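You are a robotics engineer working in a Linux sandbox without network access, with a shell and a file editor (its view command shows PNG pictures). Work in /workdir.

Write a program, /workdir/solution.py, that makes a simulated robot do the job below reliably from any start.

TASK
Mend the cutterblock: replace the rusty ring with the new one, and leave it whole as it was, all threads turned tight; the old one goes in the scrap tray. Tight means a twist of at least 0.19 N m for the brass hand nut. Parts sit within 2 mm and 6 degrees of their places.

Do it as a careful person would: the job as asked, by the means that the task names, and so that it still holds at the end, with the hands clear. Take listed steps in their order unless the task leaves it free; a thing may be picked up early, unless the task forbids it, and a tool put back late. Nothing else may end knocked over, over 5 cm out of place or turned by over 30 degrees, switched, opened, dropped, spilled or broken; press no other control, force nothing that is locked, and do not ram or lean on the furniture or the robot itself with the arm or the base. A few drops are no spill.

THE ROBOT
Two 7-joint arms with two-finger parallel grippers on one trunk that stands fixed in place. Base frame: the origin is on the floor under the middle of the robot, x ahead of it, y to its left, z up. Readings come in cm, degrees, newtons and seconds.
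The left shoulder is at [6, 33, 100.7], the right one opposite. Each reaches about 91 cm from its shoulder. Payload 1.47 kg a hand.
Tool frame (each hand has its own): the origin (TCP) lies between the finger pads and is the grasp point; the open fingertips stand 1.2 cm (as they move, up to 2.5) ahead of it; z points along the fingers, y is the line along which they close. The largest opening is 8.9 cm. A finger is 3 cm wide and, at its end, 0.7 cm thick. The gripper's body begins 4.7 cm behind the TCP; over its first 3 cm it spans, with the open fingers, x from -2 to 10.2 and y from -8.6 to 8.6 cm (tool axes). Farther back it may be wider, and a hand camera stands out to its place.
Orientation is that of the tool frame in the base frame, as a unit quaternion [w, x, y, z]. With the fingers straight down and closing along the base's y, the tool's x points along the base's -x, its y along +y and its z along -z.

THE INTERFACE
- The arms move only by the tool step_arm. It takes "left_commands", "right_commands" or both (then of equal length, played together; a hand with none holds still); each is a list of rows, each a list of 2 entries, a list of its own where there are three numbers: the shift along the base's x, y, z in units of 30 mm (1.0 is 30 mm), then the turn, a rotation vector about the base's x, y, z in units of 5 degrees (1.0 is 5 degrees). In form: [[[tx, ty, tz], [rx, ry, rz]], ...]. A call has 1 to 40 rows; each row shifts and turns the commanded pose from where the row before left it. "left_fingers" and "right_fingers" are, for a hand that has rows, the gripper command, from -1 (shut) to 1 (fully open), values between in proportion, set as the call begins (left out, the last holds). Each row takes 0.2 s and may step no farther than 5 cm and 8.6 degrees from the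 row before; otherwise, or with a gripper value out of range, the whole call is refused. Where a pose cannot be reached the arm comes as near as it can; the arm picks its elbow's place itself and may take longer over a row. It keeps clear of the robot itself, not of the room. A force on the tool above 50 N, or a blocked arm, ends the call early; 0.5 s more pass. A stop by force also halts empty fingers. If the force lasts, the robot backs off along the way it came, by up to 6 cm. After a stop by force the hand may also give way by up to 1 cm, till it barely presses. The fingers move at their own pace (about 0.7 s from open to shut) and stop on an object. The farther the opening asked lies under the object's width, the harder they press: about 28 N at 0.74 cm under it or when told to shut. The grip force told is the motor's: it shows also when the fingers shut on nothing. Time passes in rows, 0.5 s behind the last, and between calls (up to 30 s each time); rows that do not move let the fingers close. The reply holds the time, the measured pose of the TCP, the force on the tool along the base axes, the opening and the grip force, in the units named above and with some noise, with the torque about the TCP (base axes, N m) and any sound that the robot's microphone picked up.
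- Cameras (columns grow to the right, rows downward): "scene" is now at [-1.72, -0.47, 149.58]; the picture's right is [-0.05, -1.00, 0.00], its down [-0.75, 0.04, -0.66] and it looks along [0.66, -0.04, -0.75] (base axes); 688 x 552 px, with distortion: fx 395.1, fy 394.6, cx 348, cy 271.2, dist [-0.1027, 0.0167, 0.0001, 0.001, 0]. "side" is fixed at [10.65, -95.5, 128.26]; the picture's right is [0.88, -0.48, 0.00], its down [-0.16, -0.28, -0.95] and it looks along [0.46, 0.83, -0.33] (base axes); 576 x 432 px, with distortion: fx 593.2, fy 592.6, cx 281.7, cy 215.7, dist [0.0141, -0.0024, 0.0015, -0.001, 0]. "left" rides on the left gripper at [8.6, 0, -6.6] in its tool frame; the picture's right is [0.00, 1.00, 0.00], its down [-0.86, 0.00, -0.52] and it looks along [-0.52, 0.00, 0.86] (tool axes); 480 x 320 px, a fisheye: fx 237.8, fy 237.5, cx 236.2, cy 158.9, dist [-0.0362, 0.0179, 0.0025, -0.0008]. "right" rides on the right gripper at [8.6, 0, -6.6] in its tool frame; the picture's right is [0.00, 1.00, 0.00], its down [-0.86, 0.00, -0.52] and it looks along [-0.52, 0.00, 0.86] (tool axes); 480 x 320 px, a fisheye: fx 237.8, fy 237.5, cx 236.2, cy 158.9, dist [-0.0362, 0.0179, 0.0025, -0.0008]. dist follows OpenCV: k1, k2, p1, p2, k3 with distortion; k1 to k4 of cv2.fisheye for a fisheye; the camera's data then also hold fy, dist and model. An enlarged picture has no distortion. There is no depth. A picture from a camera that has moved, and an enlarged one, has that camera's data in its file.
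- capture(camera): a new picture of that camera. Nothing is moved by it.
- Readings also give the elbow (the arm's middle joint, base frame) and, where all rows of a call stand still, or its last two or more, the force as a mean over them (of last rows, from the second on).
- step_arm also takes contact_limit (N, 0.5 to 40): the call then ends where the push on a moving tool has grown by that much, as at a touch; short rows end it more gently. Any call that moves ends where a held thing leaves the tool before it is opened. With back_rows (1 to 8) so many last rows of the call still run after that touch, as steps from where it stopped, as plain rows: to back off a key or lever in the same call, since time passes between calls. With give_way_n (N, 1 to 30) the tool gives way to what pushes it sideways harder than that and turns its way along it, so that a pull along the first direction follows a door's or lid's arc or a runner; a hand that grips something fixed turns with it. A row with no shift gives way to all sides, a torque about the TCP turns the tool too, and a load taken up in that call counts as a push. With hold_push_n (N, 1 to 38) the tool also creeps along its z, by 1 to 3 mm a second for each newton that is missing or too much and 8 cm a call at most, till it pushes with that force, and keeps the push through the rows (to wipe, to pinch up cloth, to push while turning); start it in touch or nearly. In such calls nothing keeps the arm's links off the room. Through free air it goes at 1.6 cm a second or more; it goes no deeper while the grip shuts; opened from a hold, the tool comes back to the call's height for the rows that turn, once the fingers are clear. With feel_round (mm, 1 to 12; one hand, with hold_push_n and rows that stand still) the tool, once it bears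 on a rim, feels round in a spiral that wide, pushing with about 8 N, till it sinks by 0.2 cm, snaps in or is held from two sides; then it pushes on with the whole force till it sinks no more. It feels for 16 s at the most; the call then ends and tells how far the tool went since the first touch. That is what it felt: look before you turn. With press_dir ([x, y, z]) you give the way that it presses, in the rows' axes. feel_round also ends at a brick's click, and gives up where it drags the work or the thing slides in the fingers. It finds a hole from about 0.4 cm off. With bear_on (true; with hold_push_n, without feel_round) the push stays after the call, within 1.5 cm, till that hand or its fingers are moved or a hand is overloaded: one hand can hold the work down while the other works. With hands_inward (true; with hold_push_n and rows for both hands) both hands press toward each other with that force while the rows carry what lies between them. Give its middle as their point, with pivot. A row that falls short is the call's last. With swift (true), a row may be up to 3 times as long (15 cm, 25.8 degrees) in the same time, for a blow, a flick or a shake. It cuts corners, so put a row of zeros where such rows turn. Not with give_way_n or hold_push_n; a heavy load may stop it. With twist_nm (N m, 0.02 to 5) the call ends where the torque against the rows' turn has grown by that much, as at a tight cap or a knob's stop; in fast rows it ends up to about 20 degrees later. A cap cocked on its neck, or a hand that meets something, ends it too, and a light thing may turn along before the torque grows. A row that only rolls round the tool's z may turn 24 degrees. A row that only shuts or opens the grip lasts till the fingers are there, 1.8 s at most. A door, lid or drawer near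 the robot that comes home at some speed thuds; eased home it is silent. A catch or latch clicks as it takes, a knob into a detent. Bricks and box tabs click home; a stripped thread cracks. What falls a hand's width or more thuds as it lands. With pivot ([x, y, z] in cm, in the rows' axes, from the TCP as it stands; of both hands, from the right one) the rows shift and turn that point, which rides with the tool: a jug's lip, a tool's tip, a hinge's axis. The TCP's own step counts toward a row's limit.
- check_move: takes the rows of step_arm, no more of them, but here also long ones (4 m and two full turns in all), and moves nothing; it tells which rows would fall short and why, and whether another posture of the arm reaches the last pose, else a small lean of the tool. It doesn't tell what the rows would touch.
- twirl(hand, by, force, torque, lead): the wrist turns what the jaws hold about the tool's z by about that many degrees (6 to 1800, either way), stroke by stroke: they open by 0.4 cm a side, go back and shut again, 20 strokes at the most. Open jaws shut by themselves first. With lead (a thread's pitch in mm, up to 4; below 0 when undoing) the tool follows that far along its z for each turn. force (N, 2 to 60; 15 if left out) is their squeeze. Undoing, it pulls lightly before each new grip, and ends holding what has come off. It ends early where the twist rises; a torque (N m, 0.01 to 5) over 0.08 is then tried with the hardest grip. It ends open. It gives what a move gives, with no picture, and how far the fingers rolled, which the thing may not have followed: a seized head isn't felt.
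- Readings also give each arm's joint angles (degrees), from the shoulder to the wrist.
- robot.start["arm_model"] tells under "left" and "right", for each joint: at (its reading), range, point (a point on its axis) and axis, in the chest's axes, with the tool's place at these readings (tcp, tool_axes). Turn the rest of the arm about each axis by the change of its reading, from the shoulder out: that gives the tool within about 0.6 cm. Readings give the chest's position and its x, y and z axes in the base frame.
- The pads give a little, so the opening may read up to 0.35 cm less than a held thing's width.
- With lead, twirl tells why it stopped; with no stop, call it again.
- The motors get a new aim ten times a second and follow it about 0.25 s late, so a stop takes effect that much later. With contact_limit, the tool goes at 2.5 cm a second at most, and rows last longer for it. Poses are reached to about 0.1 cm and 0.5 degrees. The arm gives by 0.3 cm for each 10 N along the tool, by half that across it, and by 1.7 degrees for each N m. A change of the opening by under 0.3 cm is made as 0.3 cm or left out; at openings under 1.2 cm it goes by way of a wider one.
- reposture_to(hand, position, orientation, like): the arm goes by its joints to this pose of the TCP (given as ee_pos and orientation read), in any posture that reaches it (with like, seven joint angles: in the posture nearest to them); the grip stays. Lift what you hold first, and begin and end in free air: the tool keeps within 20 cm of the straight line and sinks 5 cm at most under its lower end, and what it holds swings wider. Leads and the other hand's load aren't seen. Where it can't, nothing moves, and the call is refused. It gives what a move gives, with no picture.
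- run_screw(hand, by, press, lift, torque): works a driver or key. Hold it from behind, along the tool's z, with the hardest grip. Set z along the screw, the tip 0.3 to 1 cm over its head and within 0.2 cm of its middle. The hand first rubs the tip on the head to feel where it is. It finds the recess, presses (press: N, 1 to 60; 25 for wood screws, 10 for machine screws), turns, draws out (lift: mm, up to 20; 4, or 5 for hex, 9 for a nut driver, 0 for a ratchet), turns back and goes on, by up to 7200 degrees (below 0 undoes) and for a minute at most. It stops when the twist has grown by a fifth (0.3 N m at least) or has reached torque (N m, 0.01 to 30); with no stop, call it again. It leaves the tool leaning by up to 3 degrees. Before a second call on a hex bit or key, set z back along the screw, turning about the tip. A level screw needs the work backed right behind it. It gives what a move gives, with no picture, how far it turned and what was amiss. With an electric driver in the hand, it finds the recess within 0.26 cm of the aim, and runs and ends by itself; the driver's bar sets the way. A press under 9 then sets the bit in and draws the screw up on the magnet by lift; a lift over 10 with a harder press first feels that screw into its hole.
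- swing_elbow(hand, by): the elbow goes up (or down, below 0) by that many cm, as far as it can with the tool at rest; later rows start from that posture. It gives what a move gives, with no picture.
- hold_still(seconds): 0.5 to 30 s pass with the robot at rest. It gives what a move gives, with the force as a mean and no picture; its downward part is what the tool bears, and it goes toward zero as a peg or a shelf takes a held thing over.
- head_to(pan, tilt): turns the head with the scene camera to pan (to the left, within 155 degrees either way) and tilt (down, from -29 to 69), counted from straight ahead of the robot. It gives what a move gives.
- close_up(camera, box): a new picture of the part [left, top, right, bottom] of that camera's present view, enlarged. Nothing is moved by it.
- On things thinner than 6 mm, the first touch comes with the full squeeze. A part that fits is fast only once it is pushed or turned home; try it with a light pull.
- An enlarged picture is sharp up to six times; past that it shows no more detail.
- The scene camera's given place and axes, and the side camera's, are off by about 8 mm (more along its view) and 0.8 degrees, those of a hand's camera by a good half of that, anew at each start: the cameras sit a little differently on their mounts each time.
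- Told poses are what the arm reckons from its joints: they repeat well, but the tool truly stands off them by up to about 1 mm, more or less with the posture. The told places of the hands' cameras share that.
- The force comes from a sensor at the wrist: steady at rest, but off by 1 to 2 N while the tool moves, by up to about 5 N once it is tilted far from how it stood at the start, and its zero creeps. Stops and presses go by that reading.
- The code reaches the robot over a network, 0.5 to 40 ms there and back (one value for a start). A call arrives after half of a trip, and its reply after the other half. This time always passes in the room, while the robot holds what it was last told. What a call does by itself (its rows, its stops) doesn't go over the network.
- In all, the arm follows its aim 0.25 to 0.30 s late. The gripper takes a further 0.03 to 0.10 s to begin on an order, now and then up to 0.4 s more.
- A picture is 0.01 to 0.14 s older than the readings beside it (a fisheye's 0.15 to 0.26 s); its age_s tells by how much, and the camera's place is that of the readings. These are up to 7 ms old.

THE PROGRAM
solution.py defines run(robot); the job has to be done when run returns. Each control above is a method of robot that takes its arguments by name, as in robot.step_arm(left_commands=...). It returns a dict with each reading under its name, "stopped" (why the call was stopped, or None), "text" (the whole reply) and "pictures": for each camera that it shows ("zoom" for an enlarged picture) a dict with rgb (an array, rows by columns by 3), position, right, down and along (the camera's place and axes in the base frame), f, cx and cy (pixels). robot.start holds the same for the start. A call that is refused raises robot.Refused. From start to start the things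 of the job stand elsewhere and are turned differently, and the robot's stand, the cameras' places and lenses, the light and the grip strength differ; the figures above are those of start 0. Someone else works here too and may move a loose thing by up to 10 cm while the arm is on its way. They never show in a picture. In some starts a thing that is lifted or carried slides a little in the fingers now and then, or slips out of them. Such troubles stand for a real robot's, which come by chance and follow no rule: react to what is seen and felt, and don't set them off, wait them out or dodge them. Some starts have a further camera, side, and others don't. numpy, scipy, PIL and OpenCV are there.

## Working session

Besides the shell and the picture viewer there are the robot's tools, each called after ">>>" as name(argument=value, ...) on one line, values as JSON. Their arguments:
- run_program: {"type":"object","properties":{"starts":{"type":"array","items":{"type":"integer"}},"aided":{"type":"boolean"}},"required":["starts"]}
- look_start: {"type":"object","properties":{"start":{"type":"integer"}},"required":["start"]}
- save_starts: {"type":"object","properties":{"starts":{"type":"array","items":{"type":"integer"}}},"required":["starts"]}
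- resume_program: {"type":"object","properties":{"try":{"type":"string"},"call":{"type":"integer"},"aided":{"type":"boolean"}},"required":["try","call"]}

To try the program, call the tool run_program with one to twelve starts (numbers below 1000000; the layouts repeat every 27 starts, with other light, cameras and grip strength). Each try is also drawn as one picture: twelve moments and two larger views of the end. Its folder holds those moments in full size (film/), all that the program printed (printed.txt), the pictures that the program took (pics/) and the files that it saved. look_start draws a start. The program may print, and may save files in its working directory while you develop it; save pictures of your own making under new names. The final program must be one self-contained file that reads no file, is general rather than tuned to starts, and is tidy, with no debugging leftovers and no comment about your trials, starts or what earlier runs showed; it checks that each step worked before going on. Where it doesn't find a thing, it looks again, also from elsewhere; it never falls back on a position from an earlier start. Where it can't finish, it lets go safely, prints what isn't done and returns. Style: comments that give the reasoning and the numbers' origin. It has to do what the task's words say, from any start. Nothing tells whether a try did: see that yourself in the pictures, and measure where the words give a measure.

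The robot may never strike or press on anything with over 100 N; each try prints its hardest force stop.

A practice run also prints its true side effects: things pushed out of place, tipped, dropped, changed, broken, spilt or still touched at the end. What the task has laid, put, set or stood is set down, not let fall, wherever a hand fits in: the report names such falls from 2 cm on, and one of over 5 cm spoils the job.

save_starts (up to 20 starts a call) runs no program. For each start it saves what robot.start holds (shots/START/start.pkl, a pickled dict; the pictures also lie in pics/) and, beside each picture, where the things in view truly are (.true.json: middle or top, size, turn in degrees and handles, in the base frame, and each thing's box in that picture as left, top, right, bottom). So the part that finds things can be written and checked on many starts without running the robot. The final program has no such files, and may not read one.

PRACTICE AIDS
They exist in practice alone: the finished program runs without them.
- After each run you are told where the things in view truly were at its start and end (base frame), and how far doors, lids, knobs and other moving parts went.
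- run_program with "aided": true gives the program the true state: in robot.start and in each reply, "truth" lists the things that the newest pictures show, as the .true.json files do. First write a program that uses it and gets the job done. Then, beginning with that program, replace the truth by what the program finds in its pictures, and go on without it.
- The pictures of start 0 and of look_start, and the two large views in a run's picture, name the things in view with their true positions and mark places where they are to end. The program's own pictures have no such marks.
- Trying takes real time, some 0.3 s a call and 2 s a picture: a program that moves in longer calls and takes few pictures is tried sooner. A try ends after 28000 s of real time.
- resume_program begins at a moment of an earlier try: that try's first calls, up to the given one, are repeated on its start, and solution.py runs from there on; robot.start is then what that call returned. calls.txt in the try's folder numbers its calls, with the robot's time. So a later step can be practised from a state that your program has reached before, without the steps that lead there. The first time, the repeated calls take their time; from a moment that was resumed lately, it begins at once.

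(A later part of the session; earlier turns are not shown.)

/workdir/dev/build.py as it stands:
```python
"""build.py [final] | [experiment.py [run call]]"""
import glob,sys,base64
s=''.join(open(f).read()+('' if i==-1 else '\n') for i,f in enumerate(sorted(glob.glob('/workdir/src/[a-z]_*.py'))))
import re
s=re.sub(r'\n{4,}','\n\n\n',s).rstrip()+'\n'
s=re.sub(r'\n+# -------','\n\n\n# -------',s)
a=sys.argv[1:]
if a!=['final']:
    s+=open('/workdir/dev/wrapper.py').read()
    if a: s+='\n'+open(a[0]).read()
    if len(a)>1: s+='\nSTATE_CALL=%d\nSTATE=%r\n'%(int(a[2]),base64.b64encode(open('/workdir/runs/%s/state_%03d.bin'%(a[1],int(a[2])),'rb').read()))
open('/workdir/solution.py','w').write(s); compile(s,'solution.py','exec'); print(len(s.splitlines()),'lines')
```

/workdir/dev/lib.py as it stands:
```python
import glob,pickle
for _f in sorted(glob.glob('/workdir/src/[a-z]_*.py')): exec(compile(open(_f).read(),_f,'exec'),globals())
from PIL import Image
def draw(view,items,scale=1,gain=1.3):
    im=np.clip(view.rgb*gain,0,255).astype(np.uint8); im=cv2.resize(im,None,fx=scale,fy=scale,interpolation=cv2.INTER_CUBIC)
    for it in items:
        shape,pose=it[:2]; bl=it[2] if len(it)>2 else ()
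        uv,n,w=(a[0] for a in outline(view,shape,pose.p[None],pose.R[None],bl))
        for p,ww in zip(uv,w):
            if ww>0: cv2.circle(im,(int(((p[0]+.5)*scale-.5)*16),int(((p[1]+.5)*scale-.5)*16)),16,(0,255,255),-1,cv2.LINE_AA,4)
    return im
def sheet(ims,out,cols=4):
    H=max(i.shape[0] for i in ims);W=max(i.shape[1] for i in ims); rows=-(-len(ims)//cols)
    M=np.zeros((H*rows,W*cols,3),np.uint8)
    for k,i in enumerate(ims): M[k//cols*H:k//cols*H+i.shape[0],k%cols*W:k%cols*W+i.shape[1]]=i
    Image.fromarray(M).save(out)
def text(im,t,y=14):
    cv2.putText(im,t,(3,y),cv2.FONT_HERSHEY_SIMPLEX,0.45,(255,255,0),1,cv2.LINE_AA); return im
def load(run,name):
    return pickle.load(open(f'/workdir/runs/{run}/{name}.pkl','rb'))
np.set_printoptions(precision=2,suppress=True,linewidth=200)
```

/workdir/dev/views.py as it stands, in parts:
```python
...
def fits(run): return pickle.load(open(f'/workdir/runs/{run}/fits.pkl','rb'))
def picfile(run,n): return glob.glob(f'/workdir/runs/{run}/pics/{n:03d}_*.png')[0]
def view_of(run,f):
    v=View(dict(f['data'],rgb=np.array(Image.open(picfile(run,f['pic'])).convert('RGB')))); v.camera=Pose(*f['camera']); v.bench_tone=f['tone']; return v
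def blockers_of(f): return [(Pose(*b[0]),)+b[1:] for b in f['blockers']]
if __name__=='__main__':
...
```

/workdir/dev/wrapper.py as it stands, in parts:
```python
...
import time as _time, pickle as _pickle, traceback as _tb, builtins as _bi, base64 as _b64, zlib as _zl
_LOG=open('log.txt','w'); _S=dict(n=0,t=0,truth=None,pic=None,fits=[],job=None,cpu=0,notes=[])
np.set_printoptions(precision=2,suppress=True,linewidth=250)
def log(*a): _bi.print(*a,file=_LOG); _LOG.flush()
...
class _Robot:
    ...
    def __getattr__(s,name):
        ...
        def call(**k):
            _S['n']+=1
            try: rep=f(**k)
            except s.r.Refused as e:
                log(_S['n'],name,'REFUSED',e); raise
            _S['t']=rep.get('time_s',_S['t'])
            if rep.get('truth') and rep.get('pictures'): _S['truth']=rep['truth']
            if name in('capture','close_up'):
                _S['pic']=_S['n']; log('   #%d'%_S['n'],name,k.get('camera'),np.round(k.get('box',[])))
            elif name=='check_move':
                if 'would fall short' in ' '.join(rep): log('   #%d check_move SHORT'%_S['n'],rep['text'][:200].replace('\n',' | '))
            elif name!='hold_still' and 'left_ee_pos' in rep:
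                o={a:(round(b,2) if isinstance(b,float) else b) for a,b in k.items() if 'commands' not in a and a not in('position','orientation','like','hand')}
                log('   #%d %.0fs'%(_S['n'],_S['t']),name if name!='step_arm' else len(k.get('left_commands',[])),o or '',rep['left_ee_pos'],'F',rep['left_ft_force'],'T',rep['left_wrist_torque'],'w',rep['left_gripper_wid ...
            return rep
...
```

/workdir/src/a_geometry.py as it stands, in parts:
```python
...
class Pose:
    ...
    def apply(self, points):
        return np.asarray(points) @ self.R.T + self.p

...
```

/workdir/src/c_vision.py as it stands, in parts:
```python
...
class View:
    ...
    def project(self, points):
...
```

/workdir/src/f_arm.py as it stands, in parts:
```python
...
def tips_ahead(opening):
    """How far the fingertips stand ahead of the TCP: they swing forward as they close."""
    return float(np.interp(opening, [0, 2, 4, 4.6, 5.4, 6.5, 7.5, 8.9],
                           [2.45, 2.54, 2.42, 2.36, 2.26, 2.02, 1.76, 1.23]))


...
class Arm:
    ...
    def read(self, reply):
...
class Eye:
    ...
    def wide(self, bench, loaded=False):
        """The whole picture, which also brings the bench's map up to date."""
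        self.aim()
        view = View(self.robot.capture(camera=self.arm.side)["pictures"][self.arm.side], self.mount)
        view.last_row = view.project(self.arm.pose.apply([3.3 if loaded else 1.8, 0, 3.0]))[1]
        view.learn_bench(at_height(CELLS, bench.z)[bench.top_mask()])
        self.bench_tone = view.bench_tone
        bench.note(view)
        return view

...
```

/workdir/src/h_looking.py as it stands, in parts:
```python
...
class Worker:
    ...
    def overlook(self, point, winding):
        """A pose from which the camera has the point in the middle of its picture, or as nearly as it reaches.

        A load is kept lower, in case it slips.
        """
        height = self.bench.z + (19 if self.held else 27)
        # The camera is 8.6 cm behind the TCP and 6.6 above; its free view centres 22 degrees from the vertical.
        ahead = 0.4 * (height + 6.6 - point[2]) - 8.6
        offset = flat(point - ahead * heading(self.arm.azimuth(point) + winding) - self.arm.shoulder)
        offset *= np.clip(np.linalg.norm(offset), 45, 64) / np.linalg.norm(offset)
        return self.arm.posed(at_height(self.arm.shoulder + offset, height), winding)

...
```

```bash
cd /workdir && cat runs/014_start0/log.txt | cut -c1-260; ls runs/014_start0/pics | head -60; head -40 runs/014_start0/calls.txt | cut -c1-200
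```

```text
== state 0
SURVEY (cpu 1)
   #1 2s 0  [34.93, 17.9, 111.15] F [0.2, -0.2, -0.3] T [0.03, 0.02, 0.0] w 8.88 J [68, -34, -28, 119, -15, 91, -135] 
   #2 6s reposture_to  [47.97, 37.01, 105.71] F [-0.1, 0.1, -0.1] T [-0.02, -0.02, 0.0] w 8.88 J [-3, -11, -1, 114, 0, 77, 0] 
   #3 7s head_to {'pan': 5, 'tilt': 47} [47.95, 36.98, 105.71] F [0.2, 0.1, -0.2] T [-0.02, 0.02, 0.0] w 8.88 J [-3, -11, -1, 114, 0, 77, 0] 
   #4 capture scene []
   #5 13s 21 {'left_fingers': 1.0} [69.02, 21.6, 100.92] F [-0.1, 0.0, 0.1] T [0.01, 0.0, 0.0] w 8.88 J [3, 36, 12, 59, -7, 84, -126] 
   #7 capture left []
   #9 close_up left [145.  79. 264. 198.]
      fit measure_stand nut q 0.93 [70.24 17.54 87.59] yaw -0.1 tilt 0.0 | err [ 0.74  0.54 -0.76] yaw -0.1 true tilt 0 brass hand nut (0.7s)
   #10 17s 4 {'left_fingers': 1.0} [70.27, 17.51, 92.15] F [0.3, -0.2, -0.1] T [0.03, 0.04, 0.01] w 8.88 J [6, 42, 11, 63, -8, 74, -116] 
   #12 close_up left [189. 143. 283. 237.]
      fit measure_stand nut q 0.92 [70.16 17.63 87.54] yaw -0.0 tilt 0.0 | err [ 0.66  0.63 -0.81] yaw -0.0 true tilt 0 brass hand nut (0.3s)
   #13 22s 17 {'left_fingers': 1.0} [70.07, 17.65, 92.23] F [0.2, -0.1, 0.2] T [0.01, 0.03, 0.01] w 8.88 J [18, 41, -8, 65, 5, 73, -2] 
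   #15 close_up left [180. 123. 295. 238.]
      fit measure_stand nut q 0.96 [68.77 17.55 87.52] yaw 0.1 tilt 0.0 | err [-0.73  0.55 -0.83] yaw 0.1 true tilt 0 brass hand nut (0.3s)
   #16 27s 16 {'left_fingers': 1.0} [68.73, 17.55, 92.0] F [0.3, -0.3, -0.1] T [0.05, 0.04, 0.0] w 8.88 J [31, 40, -27, 71, 18, 72, 111] 
   #18 close_up left [176. 127. 290. 242.]
      fit measure_stand nut q 0.97 [69.55 16.32 87.47] yaw 0.1 tilt 0.0 | err [ 0.05 -0.68 -0.88] yaw 0.1 true tilt 0 brass hand nut (0.2s)
   #19 30s 2 {'left_fingers': -1.0} [69.52, 17.14, 91.81] F [0.1, -0.6, 0.1] T [0.08, 0.01, 0.0] w 0.0 J [30, 43, -27, 67, 18, 74, 110] 
   #20 32s 21 {'contact_limit': 5.0} [69.53, 17.13, 91.45] F [-0.2, -0.1, 1.0] T [0.02, 0.01, 0.0] w 0.0 J [30, 43, -26, 67, 18, 73, 110] STOP stopped in row 6 (left hand): the force on the tool changed by as much as was asked; the commanded pose now lies on t
   #21 32s 2  [69.48, 17.23, 91.8] F [0.1, 0.1, 0.0] T [-0.01, 0.02, 0.0] w 0.0 J [30, 42, -27, 67, 18, 74, 111] 
      fit_box q 0.62 [69.45 17.18 74.  ] yaw 91 plate
FIND_TRAY (cpu 4)
   #22 36s 13 {'left_fingers': 1.0} [58.34, -3.84, 101.02] F [0.3, -0.1, 0.0] T [0.01, 0.03, 0.0] w 8.88 J [47, 37, -22, 59, 13, 84, 123] 
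   #24 capture left []
      fit_box q 0.99 [ 62.57 -11.07  74.  ] yaw 70 [([63.0, -11.3, 74.4], -111.0)]
   #25 46s 39 {'left_fingers': 1.0} [54.33, -8.9, 101.03] F [0.3, -0.1, 0.0] T [0.02, 0.04, 0.0] w 8.88 J [29, 37, 20, 58, -12, 85, -124] 
   #27 capture left []
      fit_box q 0.94 [ 62.59 -11.36  74.  ] yaw 69 [([63.0, -11.3, 74.4], -111.0)]
   #28 56s 39 {'left_fingers': 1.0} [58.38, -3.45, 101.02] F [0.1, -0.2, -0.1] T [0.03, 0.01, 0.01] w 8.88 J [48, 37, -23, 59, 14, 85, 123] 
   #30 capture left []
      fit_box q 0.98 [ 62.52 -11.06  74.  ] yaw 69 [([63.0, -11.3, 74.4], -111.0)]
   #31 67s 39 {'left_fingers': 1.0} [54.59, -8.9, 100.97] F [0.3, 0.0, 0.1] T [0.0, 0.04, 0.0] w 8.88 J [28, 38, 22, 57, -14, 86, -123] 
   #33 capture left []
      fit_box q 0.94 [ 62.57 -11.36  74.  ] yaw 69 [([63.0, -11.3, 74.4], -111.0)]
   #34 77s 39 {'left_fingers': 1.0} [58.32, -3.5, 100.98] F [-0.2, 0.0, 0.0] T [-0.01, -0.05, 0.0] w 8.88 J [47, 37, -21, 59, 12, 85, 124] 
   #36 capture left []
      fit_box q 0.98 [ 62.9  -10.81  74.  ] yaw 73 [([63.0, -11.3, 74.4], -111.0)]
   #37 88s 39 {'left_fingers': 1.0} [54.6, -8.52, 100.94] F [0.0, -0.1, 0.0] T [0.02, -0.01, 0.0] w 8.88 J [28, 37, 21, 59, -12, 85, -124] 
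   #39 capture left []
      fit_box q 0.95 [ 62.62 -11.34  74.  ] yaw 69 [([63.0, -11.3, 74.4], -111.0)]
   #40 98s 39 {'left_fingers': 1.0} [58.32, -3.83, 101.01] F [0.0, 0.1, -0.1] T [-0.02, 0.01, -0.01] w 8.88 J [47, 37, -22, 59, 13, 84, 124] 
   #42 capture left []
      fit_box q 0.99 [ 62.86 -10.85  74.  ] yaw 73 [([63.0, -11.3, 74.4], -111.0)]
   #43 108s 39 {'left_fingers': 1.0} [54.58, -8.95, 100.98] F [0.3, 0.1, -0.1] T [-0.02, 0.04, 0.0] w 8.88 J [29, 38, 20, 57, -12, 85, -124] 
   #45 capture left []
      fit_box q 0.95 [ 62.63 -11.36  74.  ] yaw 70 [([63.0, -11.3, 74.4], -111.0)]
   #46 118s 39 {'left_fingers': 1.0} [58.32, -3.46, 100.98] F [0.1, 0.1, -0.1] T [-0.02, 0.01, -0.01] w 8.88 J [48, 37, -23, 59, 14, 85, 123] 
   #48 capture left []
      fit_box q 0.97 [ 62.89 -10.76  74.  ] yaw 73 [([63.0, -11.3, 74.4], -111.0)]
   #49 129s 39 {'left_fingers': 1.0} [54.62, -8.95, 101.02] F [0.0, 0.2, -0.2] T [-0.03, -0.01, 0.0] w 8.88 J [28, 38, 22, 57, -13, 86, -123] 
   #51 capture left []
      fit_box q 0.93 [ 62.61 -11.36  74.  ] yaw 69 [([63.0, -11.3, 74.4], -111.0)]
   #52 139s 39 {'left_fingers': 1.0} [58.33, -3.51, 100.94] F [0.0, 0.1, 0.0] T [-0.01, 0.0, 0.0] w 8.88 J [47, 37, -21, 60, 12, 84, 124] 
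   #54 capture left []
      fit_box q 0.96 [ 62.87 -10.69  74.  ] yaw 72 [([63.0, -11.3, 74.4], -111.0)]
!!!! Stopped: the scrap tray is nowhere to be seen - not done: take the cutterblock apart; put the rusty ring in the scrap tray; put the new ring and the other parts on; tighten the nut
000_left.json
000_left.png
000_right.json
000_right.png
000_scene.json
000_scene.png
000_side.json
000_side.png
005_scene.json
005_scene.png
009_left.json
009_left.png
011_zoom.json
011_zoom.png
015_zoom.json
015_zoom.png
019_zoom.json
019_zoom.png
023_zoom.json
023_zoom.png
030_left.json
030_left.png
034_left.json
034_left.png
038_left.json
038_left.png
042_left.json
042_left.png
046_left.json
046_left.png
050_left.json
050_left.png
054_left.json
054_left.png
058_left.json
058_left.png
062_left.json
062_left.png
066_left.json
066_left.png
070_left.json
070_left.png
1 2.2 s step_arm
2 5.6 s reposture_to
3 6.7 s head_to
4 6.7 s capture
5 12.8 s step_arm
6 13.8 s hold_still
7 13.8 s capture
8 15.0 s hold_still
9 15.0 s close_up
10 17.0 s step_arm
11 18.0 s hold_still
12 18.0 s close_up
13 22.3 s step_arm
14 23.3 s hold_still
15 23.3 s close_up
16 27.4 s step_arm
17 28.4 s hold_still
18 28.4 s close_up
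19 29.7 s step_arm
20 31.5 s step_arm
21 32.4 s step_arm
22 35.8 s step_arm
23 36.8 s hold_still
24 36.8 s capture
25 46.0 s step_arm
26 47.0 s hold_still
27 47.0 s capture
28 56.4 s step_arm
29 57.4 s hold_still
30 57.4 s capture
31 66.8 s step_arm
32 67.8 s hold_still
33 67.8 s capture
34 77.1 s step_arm
35 78.1 s hold_still
36 78.1 s capture
37 87.5 s step_arm
38 88.5 s hold_still
39 88.5 s capture
40 97.7 s step_arm
```

```bash
cd /workdir && python3 - <<'E'
import re
s=open('dev/wrapper.py').read()
s=s.replace("_S['pic']=_S['n']; log(","_S['pic']=_S['n']; _S['order'].append(_S['n']); open('order.txt','w').write(repr(_S['order'])); log(")
s=s.replace("_S=dict(n=0,","_S=dict(order=[],n=0,")
open('dev/wrapper.py','w').write(s)
s=open('dev/views.py').read()
s=s.replace("def picfile(run,n): return glob.glob(f'/workdir/runs/{run}/pics/{n:03d}_*.png')[0]",
"""def picfile(run,n):
    order=eval(open(f'/workdir/runs/{run}/order.txt').read())
    files=sorted((f for f in glob.glob(f'/workdir/runs/{run}/pics/*.png') if not os.path.basename(f).startswith('000_')),key=lambda f:int(os.path.basename(f).split('_')[0]))
    return files[len(files)-len(order)+order.index(n)]""")
open('dev/views.py','w').write(s)
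E
cat dev/mont.py; python3 dev/mont.py runs/014_start0/pics/009_left.png runs/014_start0/pics/030_left.png runs/014_start0/pics/034_left.png runs/014_start0/pics/005_scene.png
```

```text
import sys
from PIL import Image, ImageDraw
def mont(out,files,cols=3,size=None,label=True):
    ims=[Image.open(f).convert('RGB') for f in files]
    if size: ims=[im.resize((size,int(im.size[1]*size/im.size[0])),Image.LANCZOS) for im in ims]
    W=max(i.size[0] for i in ims);H=max(i.size[1] for i in ims)
    rows=(len(ims)+cols-1)//cols
    M=Image.new('RGB',(W*cols,H*rows))
    for i,im in enumerate(ims):
        M.paste(im,((i%cols)*W,(i//cols)*H))
        if label: ImageDraw.Draw(M).text(((i%cols)*W+3,(i//cols)*H+3),'/'.join(files[i].split('/')[-2:]),fill=(255,255,0))
    M.save(out)
if __name__=='__main__':
    mont(sys.argv[1],sys.argv[4:],int(sys.argv[2]),int(sys.argv[3]) or None)Traceback (most recent call last):
  File "/workdir/dev/mont.py", line 14, in <module>
    mont(sys.argv[1],sys.argv[4:],int(sys.argv[2]),int(sys.argv[3]) or None)
                                  ~~~^^^^^^^^^^^^^
ValueError: invalid literal for int() with base 10: 'runs/014_start0/pics/030_left.png'
```

```bash
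cd /workdir && python3 dev/mont.py /tmp/a.png 2 0 runs/014_start0/pics/009_left.png runs/014_start0/pics/030_left.png runs/014_start0/pics/034_left.png runs/014_start0/pics/005_scene.png
```

```text
(no output)
```

View /tmp/a.png

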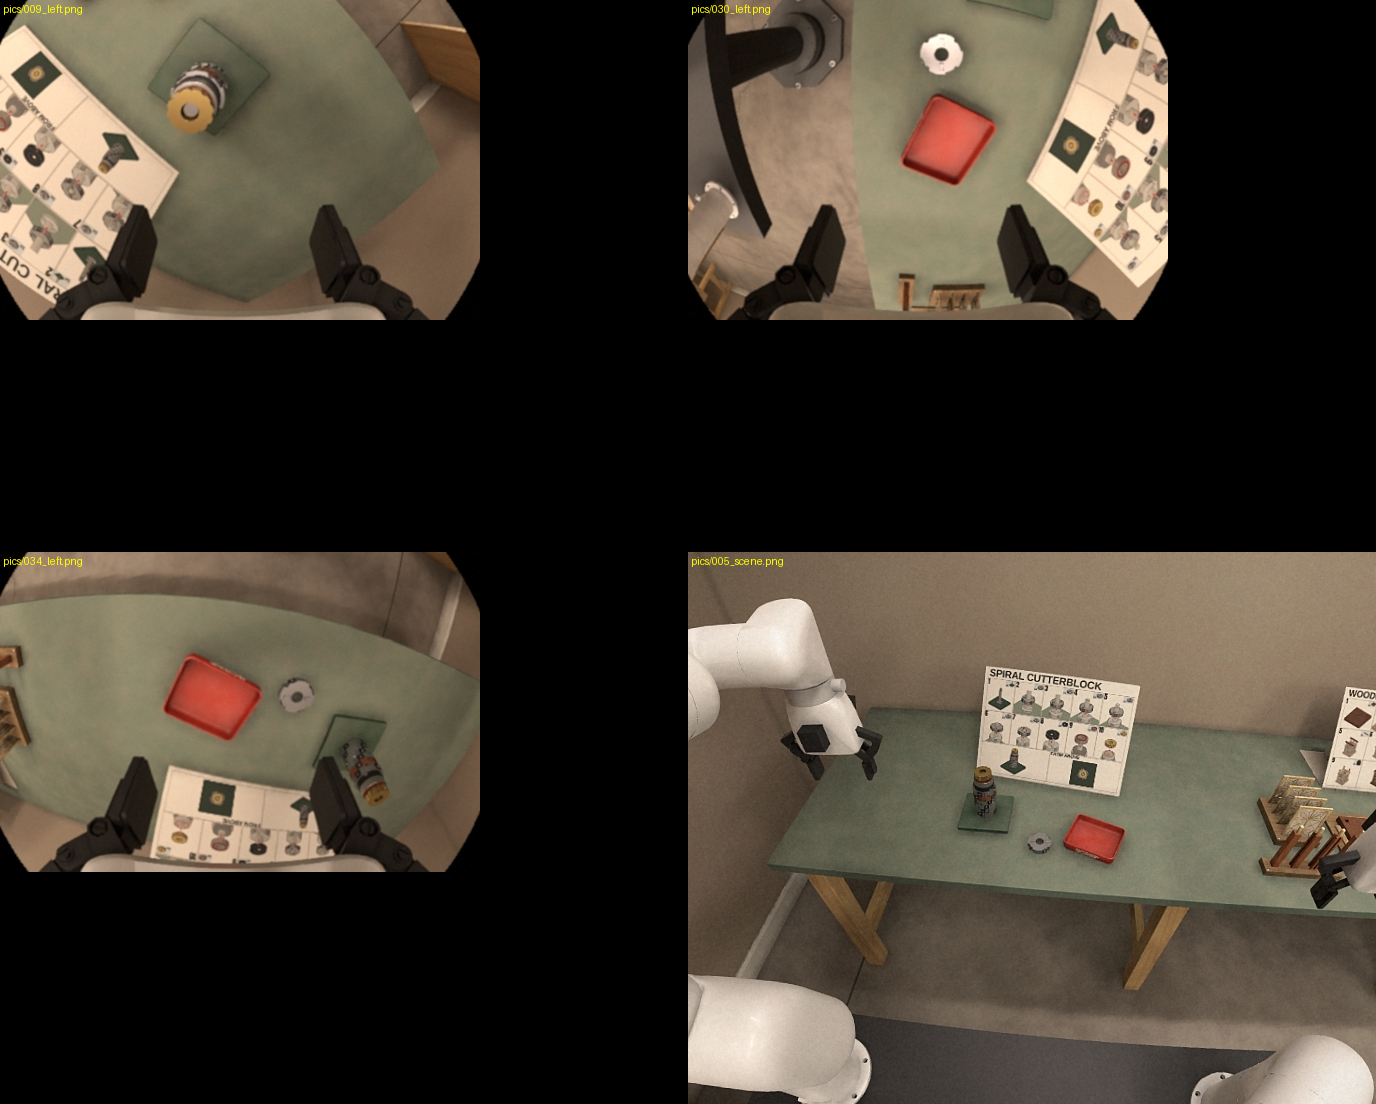

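```bash
cd /workdir && python3 - <<'E'
s=open('src/f_arm.py').read()
s=s.replace("""        view.last_row = view.project(self.arm.pose.apply([3.3 if loaded else 1.8, 0, 3.0]))[1]
""","""        foremost = [3.3, 0, 3.0] if loaded else [1.8, 0, tips_ahead(self.arm.width)]
        view.last_row = view.project(self.arm.pose.apply(foremost))[1]
""")
open('src/f_arm.py','w').write(s)
s=open('src/h_looking.py').read()
s=s.replace("""its free view centres 22 degrees from the vertical.
        ahead = 0.4 *""","""its free view centres 17 degrees from the vertical.
        ahead = 0.3 *""")
open('src/h_looking.py','w').write(s)
E
python3 dev/build.py
```

```text
1807 lines
```

>>> run_program(starts=[0], aided=true)

```text
start 0: the program ran to its end; ended at 383 s after 328 calls; force stops 0; side effects: none; picture: runs/015_start0/film.png
truly, at the start (base frame, cm): ring middle [69.5, 17.0, 77.1], turned -70.0 degrees; ring middle [69.5, 17.0, 78.5], turned -50.0 degrees; ring middle [69.5, 17.0, 79.9], turned -30.0 degrees; ring middle [69.5, 17.0, 81.3], turned -10.0 degrees; ring middle [60.5, 2.2, 74.9], turned 75.0 degrees; ring middle [69.5, 17.0, 84.1], turned 30.0 degrees; top collar middle [69.5, 17.0, 85.2], turned 50.0 degrees; guide bearing middle [69.5, 17.0, 86.5], turned -90.0 degrees; brass hand nut middle [69.5, 17.0, 88.1], turned -90.0 degrees; rusty ring middle [69.5, 17.0, 82.7], turned 10.0 degrees; scrap tray top [63.0, -11.3, 74.4], turned -111.0 degrees; scrap tray middle [63.0, -11.3, 75.2], turned -111.0 degrees
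truly, at the end (base frame, cm): ring middle [69.5, 17.0, 77.1], turned -70.0 degrees; ring middle [69.5, 17.0, 78.5], turned -50.0 degrees; ring middle [69.5, 17.0, 79.9], turned -30.0 degrees; ring middle [69.5, 17.0, 81.3], turned -10.0 degrees; ring middle [60.5, 2.2, 74.9], turned 75.0 degrees; ring middle [69.5, 17.0, 84.1], turned 30.0 degrees; top collar middle [69.5, 17.0, 85.2], turned 50.0 degrees; guide bearing middle [67.7, 35.3, 74.7], turned -72.0 degrees; brass hand nut middle [56.5, 29.9, 74.8], turned 77.0 degrees; rusty ring middle [69.5, 17.0, 82.7], turned 10.0 degrees; scrap tray top [63.0, -11.3, 74.4], turned -111.0 degrees; setting stand middle [69.5, 17.0, 81.2], turned -90.0 degrees; leaflet middle [92.5, 0.8, 87.3], turned -98.0 degrees; scrap tray middle [63.0, -11.3, 75.2], turned -111.0 degrees; grooved post middle [58.5, -55.5, 82.3], turned -90.0 degrees; grooved post middle [58.5, -60.5, 82.3], turned 0.0 degrees
[137 192s] Trying again: the collar doesn't stay in sight
[164 219s] Trying again: the collar doesn't stay in sight
[191 247s] Trying again: the collar doesn't stay in sight
[218 273s] Trying again: the collar doesn't stay in sight
[245 300s] Trying again: the collar doesn't stay in sight
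[272 326s] Trying again: the collar doesn't stay in sight
[299 354s] Trying again: the collar doesn't stay in sight
[326 381s] Trying again: the collar doesn't stay in sight
[328 383s] Stopped: the same step failed again and again - not done: take the cutterblock apart; put the rusty ring in the scrap tray; put the new ring and the other parts on; tighten the nut
calls 328 robot 383 s real 331 s cpu 29 s left: ['take the cutterblock apart', 'put the rusty ring in the scrap tray', 'put the new ring and the other parts on', 'tighten the nut']
```

```bash
cd /workdir && sed -n '22,175p' runs/015_start0/log.txt | sed 's/ J \[[^]]*\]//; s/STOP stopped in/STOP/' | cut -c1-190
```

```text
   #21 33s 2  [69.54, 17.27, 91.86] F [0.2, 0.0, 0.0] T [0.0, 0.02, 0.0] w 0.0 
      fit_box q 0.73 [69.41 17.06 74.  ] yaw 90 plate
FIND_TRAY (cpu 5)
   #22 37s 13 {'left_fingers': 1.0} [57.04, -5.68, 101.09] F [0.4, 0.0, 0.0] T [-0.01, 0.05, 0.0] w 8.88 
   #24 capture left []
      fit_box q 0.98 [ 62.83 -10.75  74.  ] yaw 69 [([63.0, -11.3, 74.4], -111.0)]
FIND new ring (cpu 6)
   #25 41s 8 {'left_fingers': 1.0} [59.72, 3.96, 100.96] F [0.3, -0.2, -0.1] T [0.04, 0.03, 0.0] w 8.88 
   #27 capture left []
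   #29 close_up left [196.  64. 276. 144.]
      fit examine ring q 0.88 [60.5   2.56 75.24] yaw 94.1 tilt 0.3 | err [-0.    0.36  0.54] yaw -0.9 true tilt 0 ring (0.5s)
== state 29
UNSCREW nut (cpu 6)
   #31 47s 11 {'left_fingers': 0.24} [69.49, 17.22, 93.67] F [0.2, -0.2, -0.1] T [0.03, 0.03, 0.01] w 5.49 
   #33 close_up left [187. 139. 272. 223.]
      fit inspect nut q 0.97 [69.51 17.15 88.4 ] yaw 0.0 tilt 0.1 | err [0.01 0.15 0.05] yaw 0.0 true tilt 0 brass hand nut (0.3s)
   #35 49s 2  [69.55, 17.07, 93.6] F [0.0, -0.2, -0.2] T [0.02, 0.01, 0.0] w 5.49 
   #36 52s 9 {'contact_limit': 6} [69.6, 17.06, 90.1] F [0.4, 0.0, 0.1] T [0.0, 0.05, 0.0] w 5.49 
   #37 52s 1 {'left_fingers': 0.24} [69.59, 17.06, 90.08] F [0.1, -0.1, 0.0] T [0.01, 0.02, 0.0] w 5.49 
   #38 55s 12  [69.61, 17.09, 90.13] F [0.1, 0.0, 0.1] T [0.0, 0.02, 0.0] w 5.49 
   #40 close_up left [177. 169. 283. 275.]
      fit inspect nut q 0.93 [69.49 17.18 88.37] yaw -0.0 tilt 0.2 | err [-0.01  0.18  0.02] yaw -0.0 true tilt 0 brass hand nut (0.3s)
   #41 58s 2  [69.47, 17.23, 90.12] F [0.3, 0.1, -0.1] T [-0.01, 0.04, 0.0] w 5.49 
   #42 59s 1 {'left_fingers': -1.0} [69.5, 17.09, 90.2] F [1.7, -3.1, 0.7] T [0.09, 0.08, 0.04] w 4.17 
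   #43 62s 12  [69.5, 17.09, 90.34] F [0.0, -2.7, 2.1] T [0.0, -0.01, -0.03] w 4.17 
   #44 63s 1 {'left_fingers': 0.24} [69.48, 17.31, 90.24] F [0.1, 0.1, 0.0] T [-0.02, 0.0, 0.0] w 5.49 
   #45 66s 12  [69.5, 17.22, 90.22] F [0.1, 0.1, -0.1] T [-0.01, 0.01, 0.0] w 5.49 
   #47 close_up left [172. 169. 278. 275.]
      fit inspect nut q 0.89 [69.5  17.17 88.53] yaw -78.9 tilt 0.2 | err [ 0.    0.17 -0.02] yaw 0.1 true tilt 0 brass hand nut (0.3s)
   #48 68s 2  [69.48, 17.14, 90.28] F [0.1, -0.2, 0.0] T [0.03, 0.02, 0.0] w 5.49 
   #49 70s 1 {'left_fingers': -1.0} [69.5, 17.09, 90.29] F [1.2, -2.4, -0.1] T [0.0, 0.02, 0.01] w 4.2 
   #50 73s 12  [69.48, 17.12, 90.47] F [0.0, -2.4, 0.9] T [-0.01, 0.09, -0.03] w 4.2 
   #51 74s 1 {'left_fingers': 0.24} [69.49, 17.21, 90.36] F [0.3, 0.0, 0.0] T [0.0, 0.03, 0.01] w 5.52 
   #52 77s 12  [69.5, 17.2, 90.41] F [0.0, 0.1, -0.1] T [-0.01, 0.0, 0.0] w 5.52 
   #54 close_up left [173. 171. 280. 278.]
      fit inspect nut q 0.92 [69.47 17.2  88.72] yaw -159.2 tilt 0.2 | err [-0.03  0.2  -0.03] yaw -0.2 true tilt 0 brass hand nut (0.3s)
   #55 79s 2  [69.49, 17.21, 90.53] F [0.3, 0.0, 0.0] T [0.0, 0.04, 0.01] w 5.52 
   #56 81s 1 {'left_fingers': -1.0} [69.55, 17.1, 90.55] F [4.8, -2.2, -0.1] T [0.07, 0.07, 0.01] w 4.17 
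   #57 84s 12  [69.51, 17.1, 90.73] F [2.9, -2.9, 1.1] T [0.07, -0.21, -0.03] w 4.17 
   #58 85s 1 {'left_fingers': 0.24} [69.5, 17.1, 90.72] F [-0.1, -0.1, -0.1] T [0.01, -0.02, -0.01] w 5.49 
   #59 88s 12  [69.47, 17.19, 90.57] F [-0.1, 0.0, 0.1] T [0.0, -0.02, 0.0] w 5.49 
   #61 close_up left [175. 174. 282. 280.]
      fit inspect nut q 0.91 [69.48 17.2  88.87] yaw 121.6 tilt 0.2 | err [-0.02  0.2   0.02] yaw -0.4 true tilt 0 brass hand nut (0.3s)
   #62 90s 2  [69.48, 17.19, 90.74] F [0.0, 0.0, -0.1] T [-0.01, 0.0, 0.0] w 5.49 
   #63 92s 1 {'left_fingers': -1.0} [69.54, 17.11, 90.74] F [2.2, -2.7, 0.1] T [0.05, 0.02, 0.04] w 4.17 
   #64 95s 12  [69.51, 17.07, 90.92] F [0.7, -3.9, 1.1] T [-0.06, 0.0, -0.04] w 4.17 
   #65 97s 1 {'left_fingers': 0.24} [69.51, 17.09, 90.92] F [0.1, 0.1, 0.0] T [-0.03, 0.01, 0.0] w 5.52 
   #66 100s 12  [69.46, 17.31, 90.81] F [0.1, 0.0, 0.0] T [0.02, 0.01, 0.01] w 5.52 
   #68 close_up left [172. 171. 279. 277.]
      fit inspect nut q 0.93 [69.48 17.18 88.99] yaw 41.5 tilt 0.2 | err [-0.01  0.18 -0.06] yaw 0.5 true tilt 0 brass hand nut (0.2s)
   #69 102s 2  [69.46, 17.14, 90.76] F [0.2, 0.3, 0.1] T [-0.04, 0.02, 0.0] w 5.52 
   #70 103s 1 {'left_fingers': -1.0} [69.5, 17.07, 90.79] F [0.4, -1.9, -0.1] T [-0.09, -0.07, -0.02] w 4.17 
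   #71 106s 12  [69.48, 17.11, 90.96] F [-1.6, -0.6, -0.2] T [0.11, -0.15, 0.03] w 4.17 
   #72 107s 1 {'left_fingers': 0.24} [69.54, 17.18, 90.89] F [0.2, 0.0, 0.0] T [-0.01, 0.02, 0.0] w 5.49 
   #73 110s 12  [69.5, 17.19, 90.86] F [0.2, 0.0, 0.1] T [0.0, 0.02, -0.01] w 5.49 
   #75 close_up left [174. 172. 281. 278.]
      fit inspect nut q 0.94 [69.5  17.17 89.17] yaw -37.9 tilt 0.2 | err [0.   0.17 0.02] yaw 0.1 true tilt 0 brass hand nut (0.2s)
   #76 112s 2  [69.48, 17.19, 91.01] F [0.1, -0.2, 0.0] T [0.04, 0.02, 0.0] w 5.49 
   #77 113s 1 {'left_fingers': -1.0} [69.5, 17.11, 91.06] F [0.7, -2.6, 1.5] T [0.05, 0.0, 0.02] w 4.17 
   #78 116s 12  [69.49, 17.12, 91.21] F [-0.7, -2.9, 2.6] T [-0.05, -0.01, -0.05] w 4.12 
   #79 118s 6 {'contact_limit': 6} [69.49, 17.12, 91.22] F [-0.3, -1.8, 0.4] T [-0.06, -0.04, 0.04] w 4.12 STOP row 6 (left hand): the force on the tool changed by as much as was asked; the 
   #80 119s 1 {'left_fingers': 0.24} [69.49, 17.23, 91.19] F [0.1, 0.0, 0.0] T [-0.01, 0.01, 0.0] w 5.49 
   #81 122s 12  [69.51, 17.18, 91.22] F [0.1, 0.0, 0.0] T [0.01, -0.01, -0.01] w 5.49 
   #83 close_up left [175. 169. 280. 274.]
      fit inspect nut q 0.96 [69.5  17.19 89.3 ] yaw -119.1 tilt 0.3 | err [ 0.    0.19 -0.05] yaw -0.1 true tilt 0 brass hand nut (0.3s)
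   #84 124s 2  [69.5, 17.21, 91.11] F [-0.1, -0.1, -0.2] T [0.01, -0.01, -0.01] w 5.49 
   #85 126s 1 {'left_fingers': -1.0} [69.53, 17.08, 91.16] F [1.2, -2.2, -0.2] T [0.02, 0.01, 0.02] w 4.2 
   #86 129s 12  [69.51, 17.12, 91.3] F [-0.4, -2.7, 1.3] T [-0.03, -0.01, -0.02] w 4.2 
   #87 131s 6 {'contact_limit': 6} [69.45, 17.2, 91.88] F [0.2, -0.1, -1.4] T [0.02, 0.02, -0.01] w 4.2 
== state 87
PARK nut (cpu 9)
SET_DOWN (0, 180, 90) (cpu 9)
   #89 134s 13  [56.5, 30.0, 83.06] F [0.1, -0.1, -1.4] T [0.01, 0.01, 0.0] w 4.2 
   #91 capture left []
   #92 138s 14 {'contact_limit': 5} [56.55, 29.97, 77.58] F [0.2, 0.1, -1.4] T [-0.01, 0.02, 0.0] w 4.2 
   #93 141s 16 {'contact_limit': 5} [56.52, 29.98, 76.93] F [0.4, 0.1, -0.3] T [0.03, 0.0, 0.0] w 4.2 STOP row 10 (left hand): the force on the tool changed by as much as was asked; the comm
   #94 142s 1 {'left_fingers': 0.24} [56.52, 29.98, 76.93] F [0.0, -0.1, 0.1] T [0.02, -0.02, 0.0] w 5.52 
   #95 143s 2  [56.52, 30.05, 80.43] F [0.2, 0.0, -0.1] T [0.0, 0.02, 0.01] w 5.52 
== state 95
PARK bearing (cpu 9)
PICK bearing (cpu 9)
   #97 146s 12 {'left_fingers': 0.33} [69.49, 17.1, 91.85] F [-0.1, -0.1, -0.6] T [0.01, -0.02, 0.0] w 5.91 
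   #99 close_up left [185. 133. 275. 222.]
      fit inspect bearing q 0.93 [69.43 17.29 86.67] yaw 0.1 tilt 0.1 | err [-0.07  0.29  0.17] yaw 0.0 true tilt 0 guide bearing (0.3s)
   #101 148s 2  [69.49, 17.2, 91.92] F [0.3, -0.1, 0.1] T [0.02, 0.04, 0.0] w 5.91 
   #102 150s 9 {'contact_limit': 6} [69.44, 17.19, 88.36] F [0.2, 0.1, 0.0] T [-0.01, 0.01, 0.01] w 5.91 
   #103 152s 1 {'left_fingers': -1.0} [69.45, 17.2, 88.39] F [0.2, 0.0, 0.1] T [-0.01, 0.02, 0.0] w 4.68 
   #104 154s 8 {'contact_limit': 12} [69.45, 17.27, 91.97] F [0.2, 0.0, -1.2] T [0.01, 0.03, -0.01] w 4.68 
SET_DOWN (0, 180, 90) (cpu 10)
   #106 157s 12  [67.48, 35.54, 82.58] F [0.2, 0.0, -1.0] T [0.0, 0.02, 0.0] w 4.68 
   #108 capture left []
   #109 162s 14 {'contact_limit': 5} [67.5, 35.48, 77.26] F [0.3, 0.0, -1.1] T [0.0, 0.04, 0.01] w 4.68 
   #110 164s 16 {'contact_limit': 5} [67.55, 35.48, 76.57] F [0.5, 0.0, 0.3] T [-0.02, 0.07, 0.0] w 4.68 STOP row 10 (left hand): the force on the tool changed by as much as was asked; the c
   #111 165s 1 {'left_fingers': 0.33} [67.54, 35.48, 76.57] F [0.4, 0.0, 0.3] T [0.0, 0.05, 0.01] w 5.88 
   #112 166s 2  [67.52, 35.5, 80.11] F [0.2, -0.1, 0.1] T [0.02, 0.02, -0.01] w 5.88 
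== state 112
PARK collar (cpu 10)
PICK collar (cpu 10)
   #114 171s 24 {'left_fingers': 0.39} [69.46, 17.18, 90.65] F [0.2, -0.2, 0.1] T [0.03, 0.03, -0.01] w 6.19 
   #116 close_up left [179. 121. 286. 228.]
      fit inspect collar q 0.82 [69.66 17.18 85.4 ] yaw 110.6 tilt 0.2 | err [0.16 0.18 0.2 ] yaw 60.6 true tilt 0 top collar (0.4s)
   #119 176s 14 {'left_fingers': 0.39} [69.63, 17.15, 90.8] F [0.5, -0.2, 0.0] T [0.04, 0.07, 0.0] w 6.19 
   #121 close_up left [179. 127. 280. 227.]
      fit inspect collar q 0.86 [69.55 17.07 85.36] yaw -141.3 tilt 0.8 | err [0.05 0.07 0.16] yaw -11.3 true tilt 0 top collar (0.3s)
   #124 181s 14 {'left_fingers': 0.39} [69.6, 17.07, 90.85] F [0.2, 0.2, 0.0] T [-0.03, 0.02, -0.01] w 6.19 
   #126 close_up left [186. 137. 271. 222.]
      fit inspect collar q 0.81 [69.38 17.12 85.38] yaw -72.9 tilt 0.9 | err [-0.12  0.12  0.18] yaw 57.1 true tilt 0 top collar (0.4s)
   #129 186s 14 {'left_fingers': 0.39} [69.33, 17.07, 90.78] F [0.5, 0.0, -0.2] T [0.0, 0.06, -0.01] w 6.19 
   #131 close_up left [180. 126. 282. 228.]
      fit inspect collar q 0.85 [69.52 17.05 85.38] yaw 35.2 tilt 0.8 | err [0.02 0.05 0.18] yaw -14.8 true tilt 0 top collar (0.3s)
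   #134 191s 15 {'left_fingers': 0.39} [69.49, 17.08, 90.92] F [0.4, 0.1, 0.0] T [-0.01, 0.05, -0.01] w 6.19 
   #136 close_up left [183. 135. 271. 223.]
      fit inspect collar q 0.80 [69.35 17.1  85.35] yaw 100.5 tilt 0.8 | err [-0.15  0.1   0.15] yaw 50.5 true tilt 0 top collar (0.4s)
!!!! Trying again: the collar doesn't stay in sight
BACK_OFF (cpu 13)
   #138 194s 1 {'left_fingers': 0.68} [69.49, 17.09, 90.91] F [0.5, 0.0, -0.2] T [0.01, 0.07, 0.0] w 7.48 
   #139 194s 1 {'contact_limit': 12} [69.49, 17.09, 90.92] F [0.4, -0.1, 0.0] T [0.02, 0.05, 0.0] w 7.48 
PARK collar (cpu 13)
PICK collar (cpu 13)
   #141 198s 14 {'left_fingers': 0.39} [69.34, 17.03, 90.88] F [0.1, 0.1, 0.3] T [-0.01, 0.01, 0.0] w 6.19 
   #143 close_up left [179. 123. 284. 227.]
      fit inspect collar q 0.85 [69.52 17.05 85.38] yaw -163.5 tilt 0.9 | err [0.02 0.05 0.18] yaw -33.5 true tilt 0 top collar (0.4s)
   #146 203s 17 {'left_fingers': 0.39} [69.51, 17.07, 90.82] F [0.3, 0.3, 0.0] T [-0.03, 0.03, -0.01] w 6.19 
   #148 close_up left [181. 125. 283. 227.]
      fit inspect collar q 0.81 [69.64 17.22 85.41] yaw -55.2 tilt 0.3 | err [0.14 0.22 0.21] yaw 74.8 true tilt 0 top collar (0.3s)
   #151 208s 14 {'left_fingers': 0.39} [69.73, 17.27, 90.96] F [0.1, 0.0, 0.0] T [0.0, 0.0, 0.0] w 6.19 
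   #153 close_up left [187. 135. 274. 223.]
      fit inspect collar q 0.87 [69.57 17.06 85.39] yaw 19.9 tilt 0.7 | err [0.07 0.06 0.19] yaw -30.1 true tilt 0 top collar (0.3s)
   #156 213s 15 {'left_fingers': 0.39} [69.64, 17.07, 90.83] F [0.4, -0.1, -0.1] T [0.01, 0.05, 0.01] w 6.19 
   #158 close_up left [181. 127. 281. 228.]
      fit inspect collar q 0.82 [69.65 17.24 85.39] yaw 127.7 tilt 0.2 | err [0.15 0.24 0.19] yaw 77.7 true tilt 0 top collar (0.4s)
   #161 218s 15 {'left_fingers': 0.39} [69.68, 17.25, 90.77] F [0.4, -0.1, 0.1] T [0.01, 0.05, 0.01] w 6.19 
   #163 close_up left [187. 139. 272. 224.]
      fit inspect collar q 0.85 [69.57 17.05 85.38] yaw -136.2 tilt 0.8 | err [0.07 0.05 0.18] yaw -6.2 true tilt 0 top collar (0.3s)
!!!! Trying again: the collar doesn't stay in sight
BACK_OFF (cpu 15)
   #165 221s 1 {'left_fingers': 0.68} [69.68, 17.25, 90.77] F [0.3, 0.0, 0.2] T [0.0, 0.04, 0.0] w 7.48 
   #166 221s 1 {'contact_limit': 12} [69.68, 17.25, 90.77] F [0.4, -0.1, 0.2] T [0.02, 0.05, 0.01] w 7.48 
PARK collar (cpu 15)
PICK collar (cpu 15)
   #168 225s 16 {'left_fingers': 0.39} [69.52, 17.03, 90.88] F [0.4, 0.3, 0.1] T [-0.04, 0.04, 0.0] w 6.19 
   #170 close_up left [188. 141. 271. 224.]
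      fit inspect collar q 0.82 [69.4  17.09 85.38] yaw -70.0 tilt 0.8 | err [-0.1   0.09  0.18] yaw 60.0 true tilt 0 top collar (0.4s)
   #173 230s 14 {'left_fingers': 0.39} [69.4, 17.05, 90.94] F [0.3, 0.0, 0.0] T [0.01, 0.03, 0.0] w 6.19 
   #175 close_up left [181. 126. 281. 226.]
      fit inspect collar q 0.87 [69.53 17.05 85.35] yaw 20.0 tilt 0.8 | err [0.03 0.05 0.15] yaw -30.0 true tilt 0 top collar (0.4s)
   #178 236s 17 {'left_fingers': 0.39} [69.44, 17.02, 90.79] F [0.1, 0.0, 0.0] T [0.0, 0.01, 0.0] w 6.19 
   #180 close_up left [181. 125. 282. 226.]
      fit inspect collar q 0.84 [69.63 17.21 85.4 ] yaw 125.0 tilt 0.3 | err [0.13 0.21 0.2 ] yaw 75.0 true tilt 0 top collar (0.3s)
   #183 241s 15 {'left_fingers': 0.39} [69.68, 17.26, 90.9] F [0.2, 0.2, 0.0] T [-0.02, 0.02, 0.0] w 6.19 
   #185 close_up left [186. 135. 274. 223.]
      fit inspect collar q 0.87 [69.56 17.07 85.37] yaw -138.9 tilt 0.8 | err [0.06 0.07 0.17] yaw -8.9 true tilt 0 top collar (0.3s)
   #188 246s 16 {'left_fingers': 0.39} [69.56, 17.01, 90.87] F [0.1, 0.2, -0.3] T [-0.02, 0.01, 0.0] w 6.19 
   #190 close_up left [188. 140. 270. 223.]
```

```bash
cd /workdir && python3 dev/views.py 015_start0 116 121 126 131 136 143 148 153
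```

```text
(no output)
```

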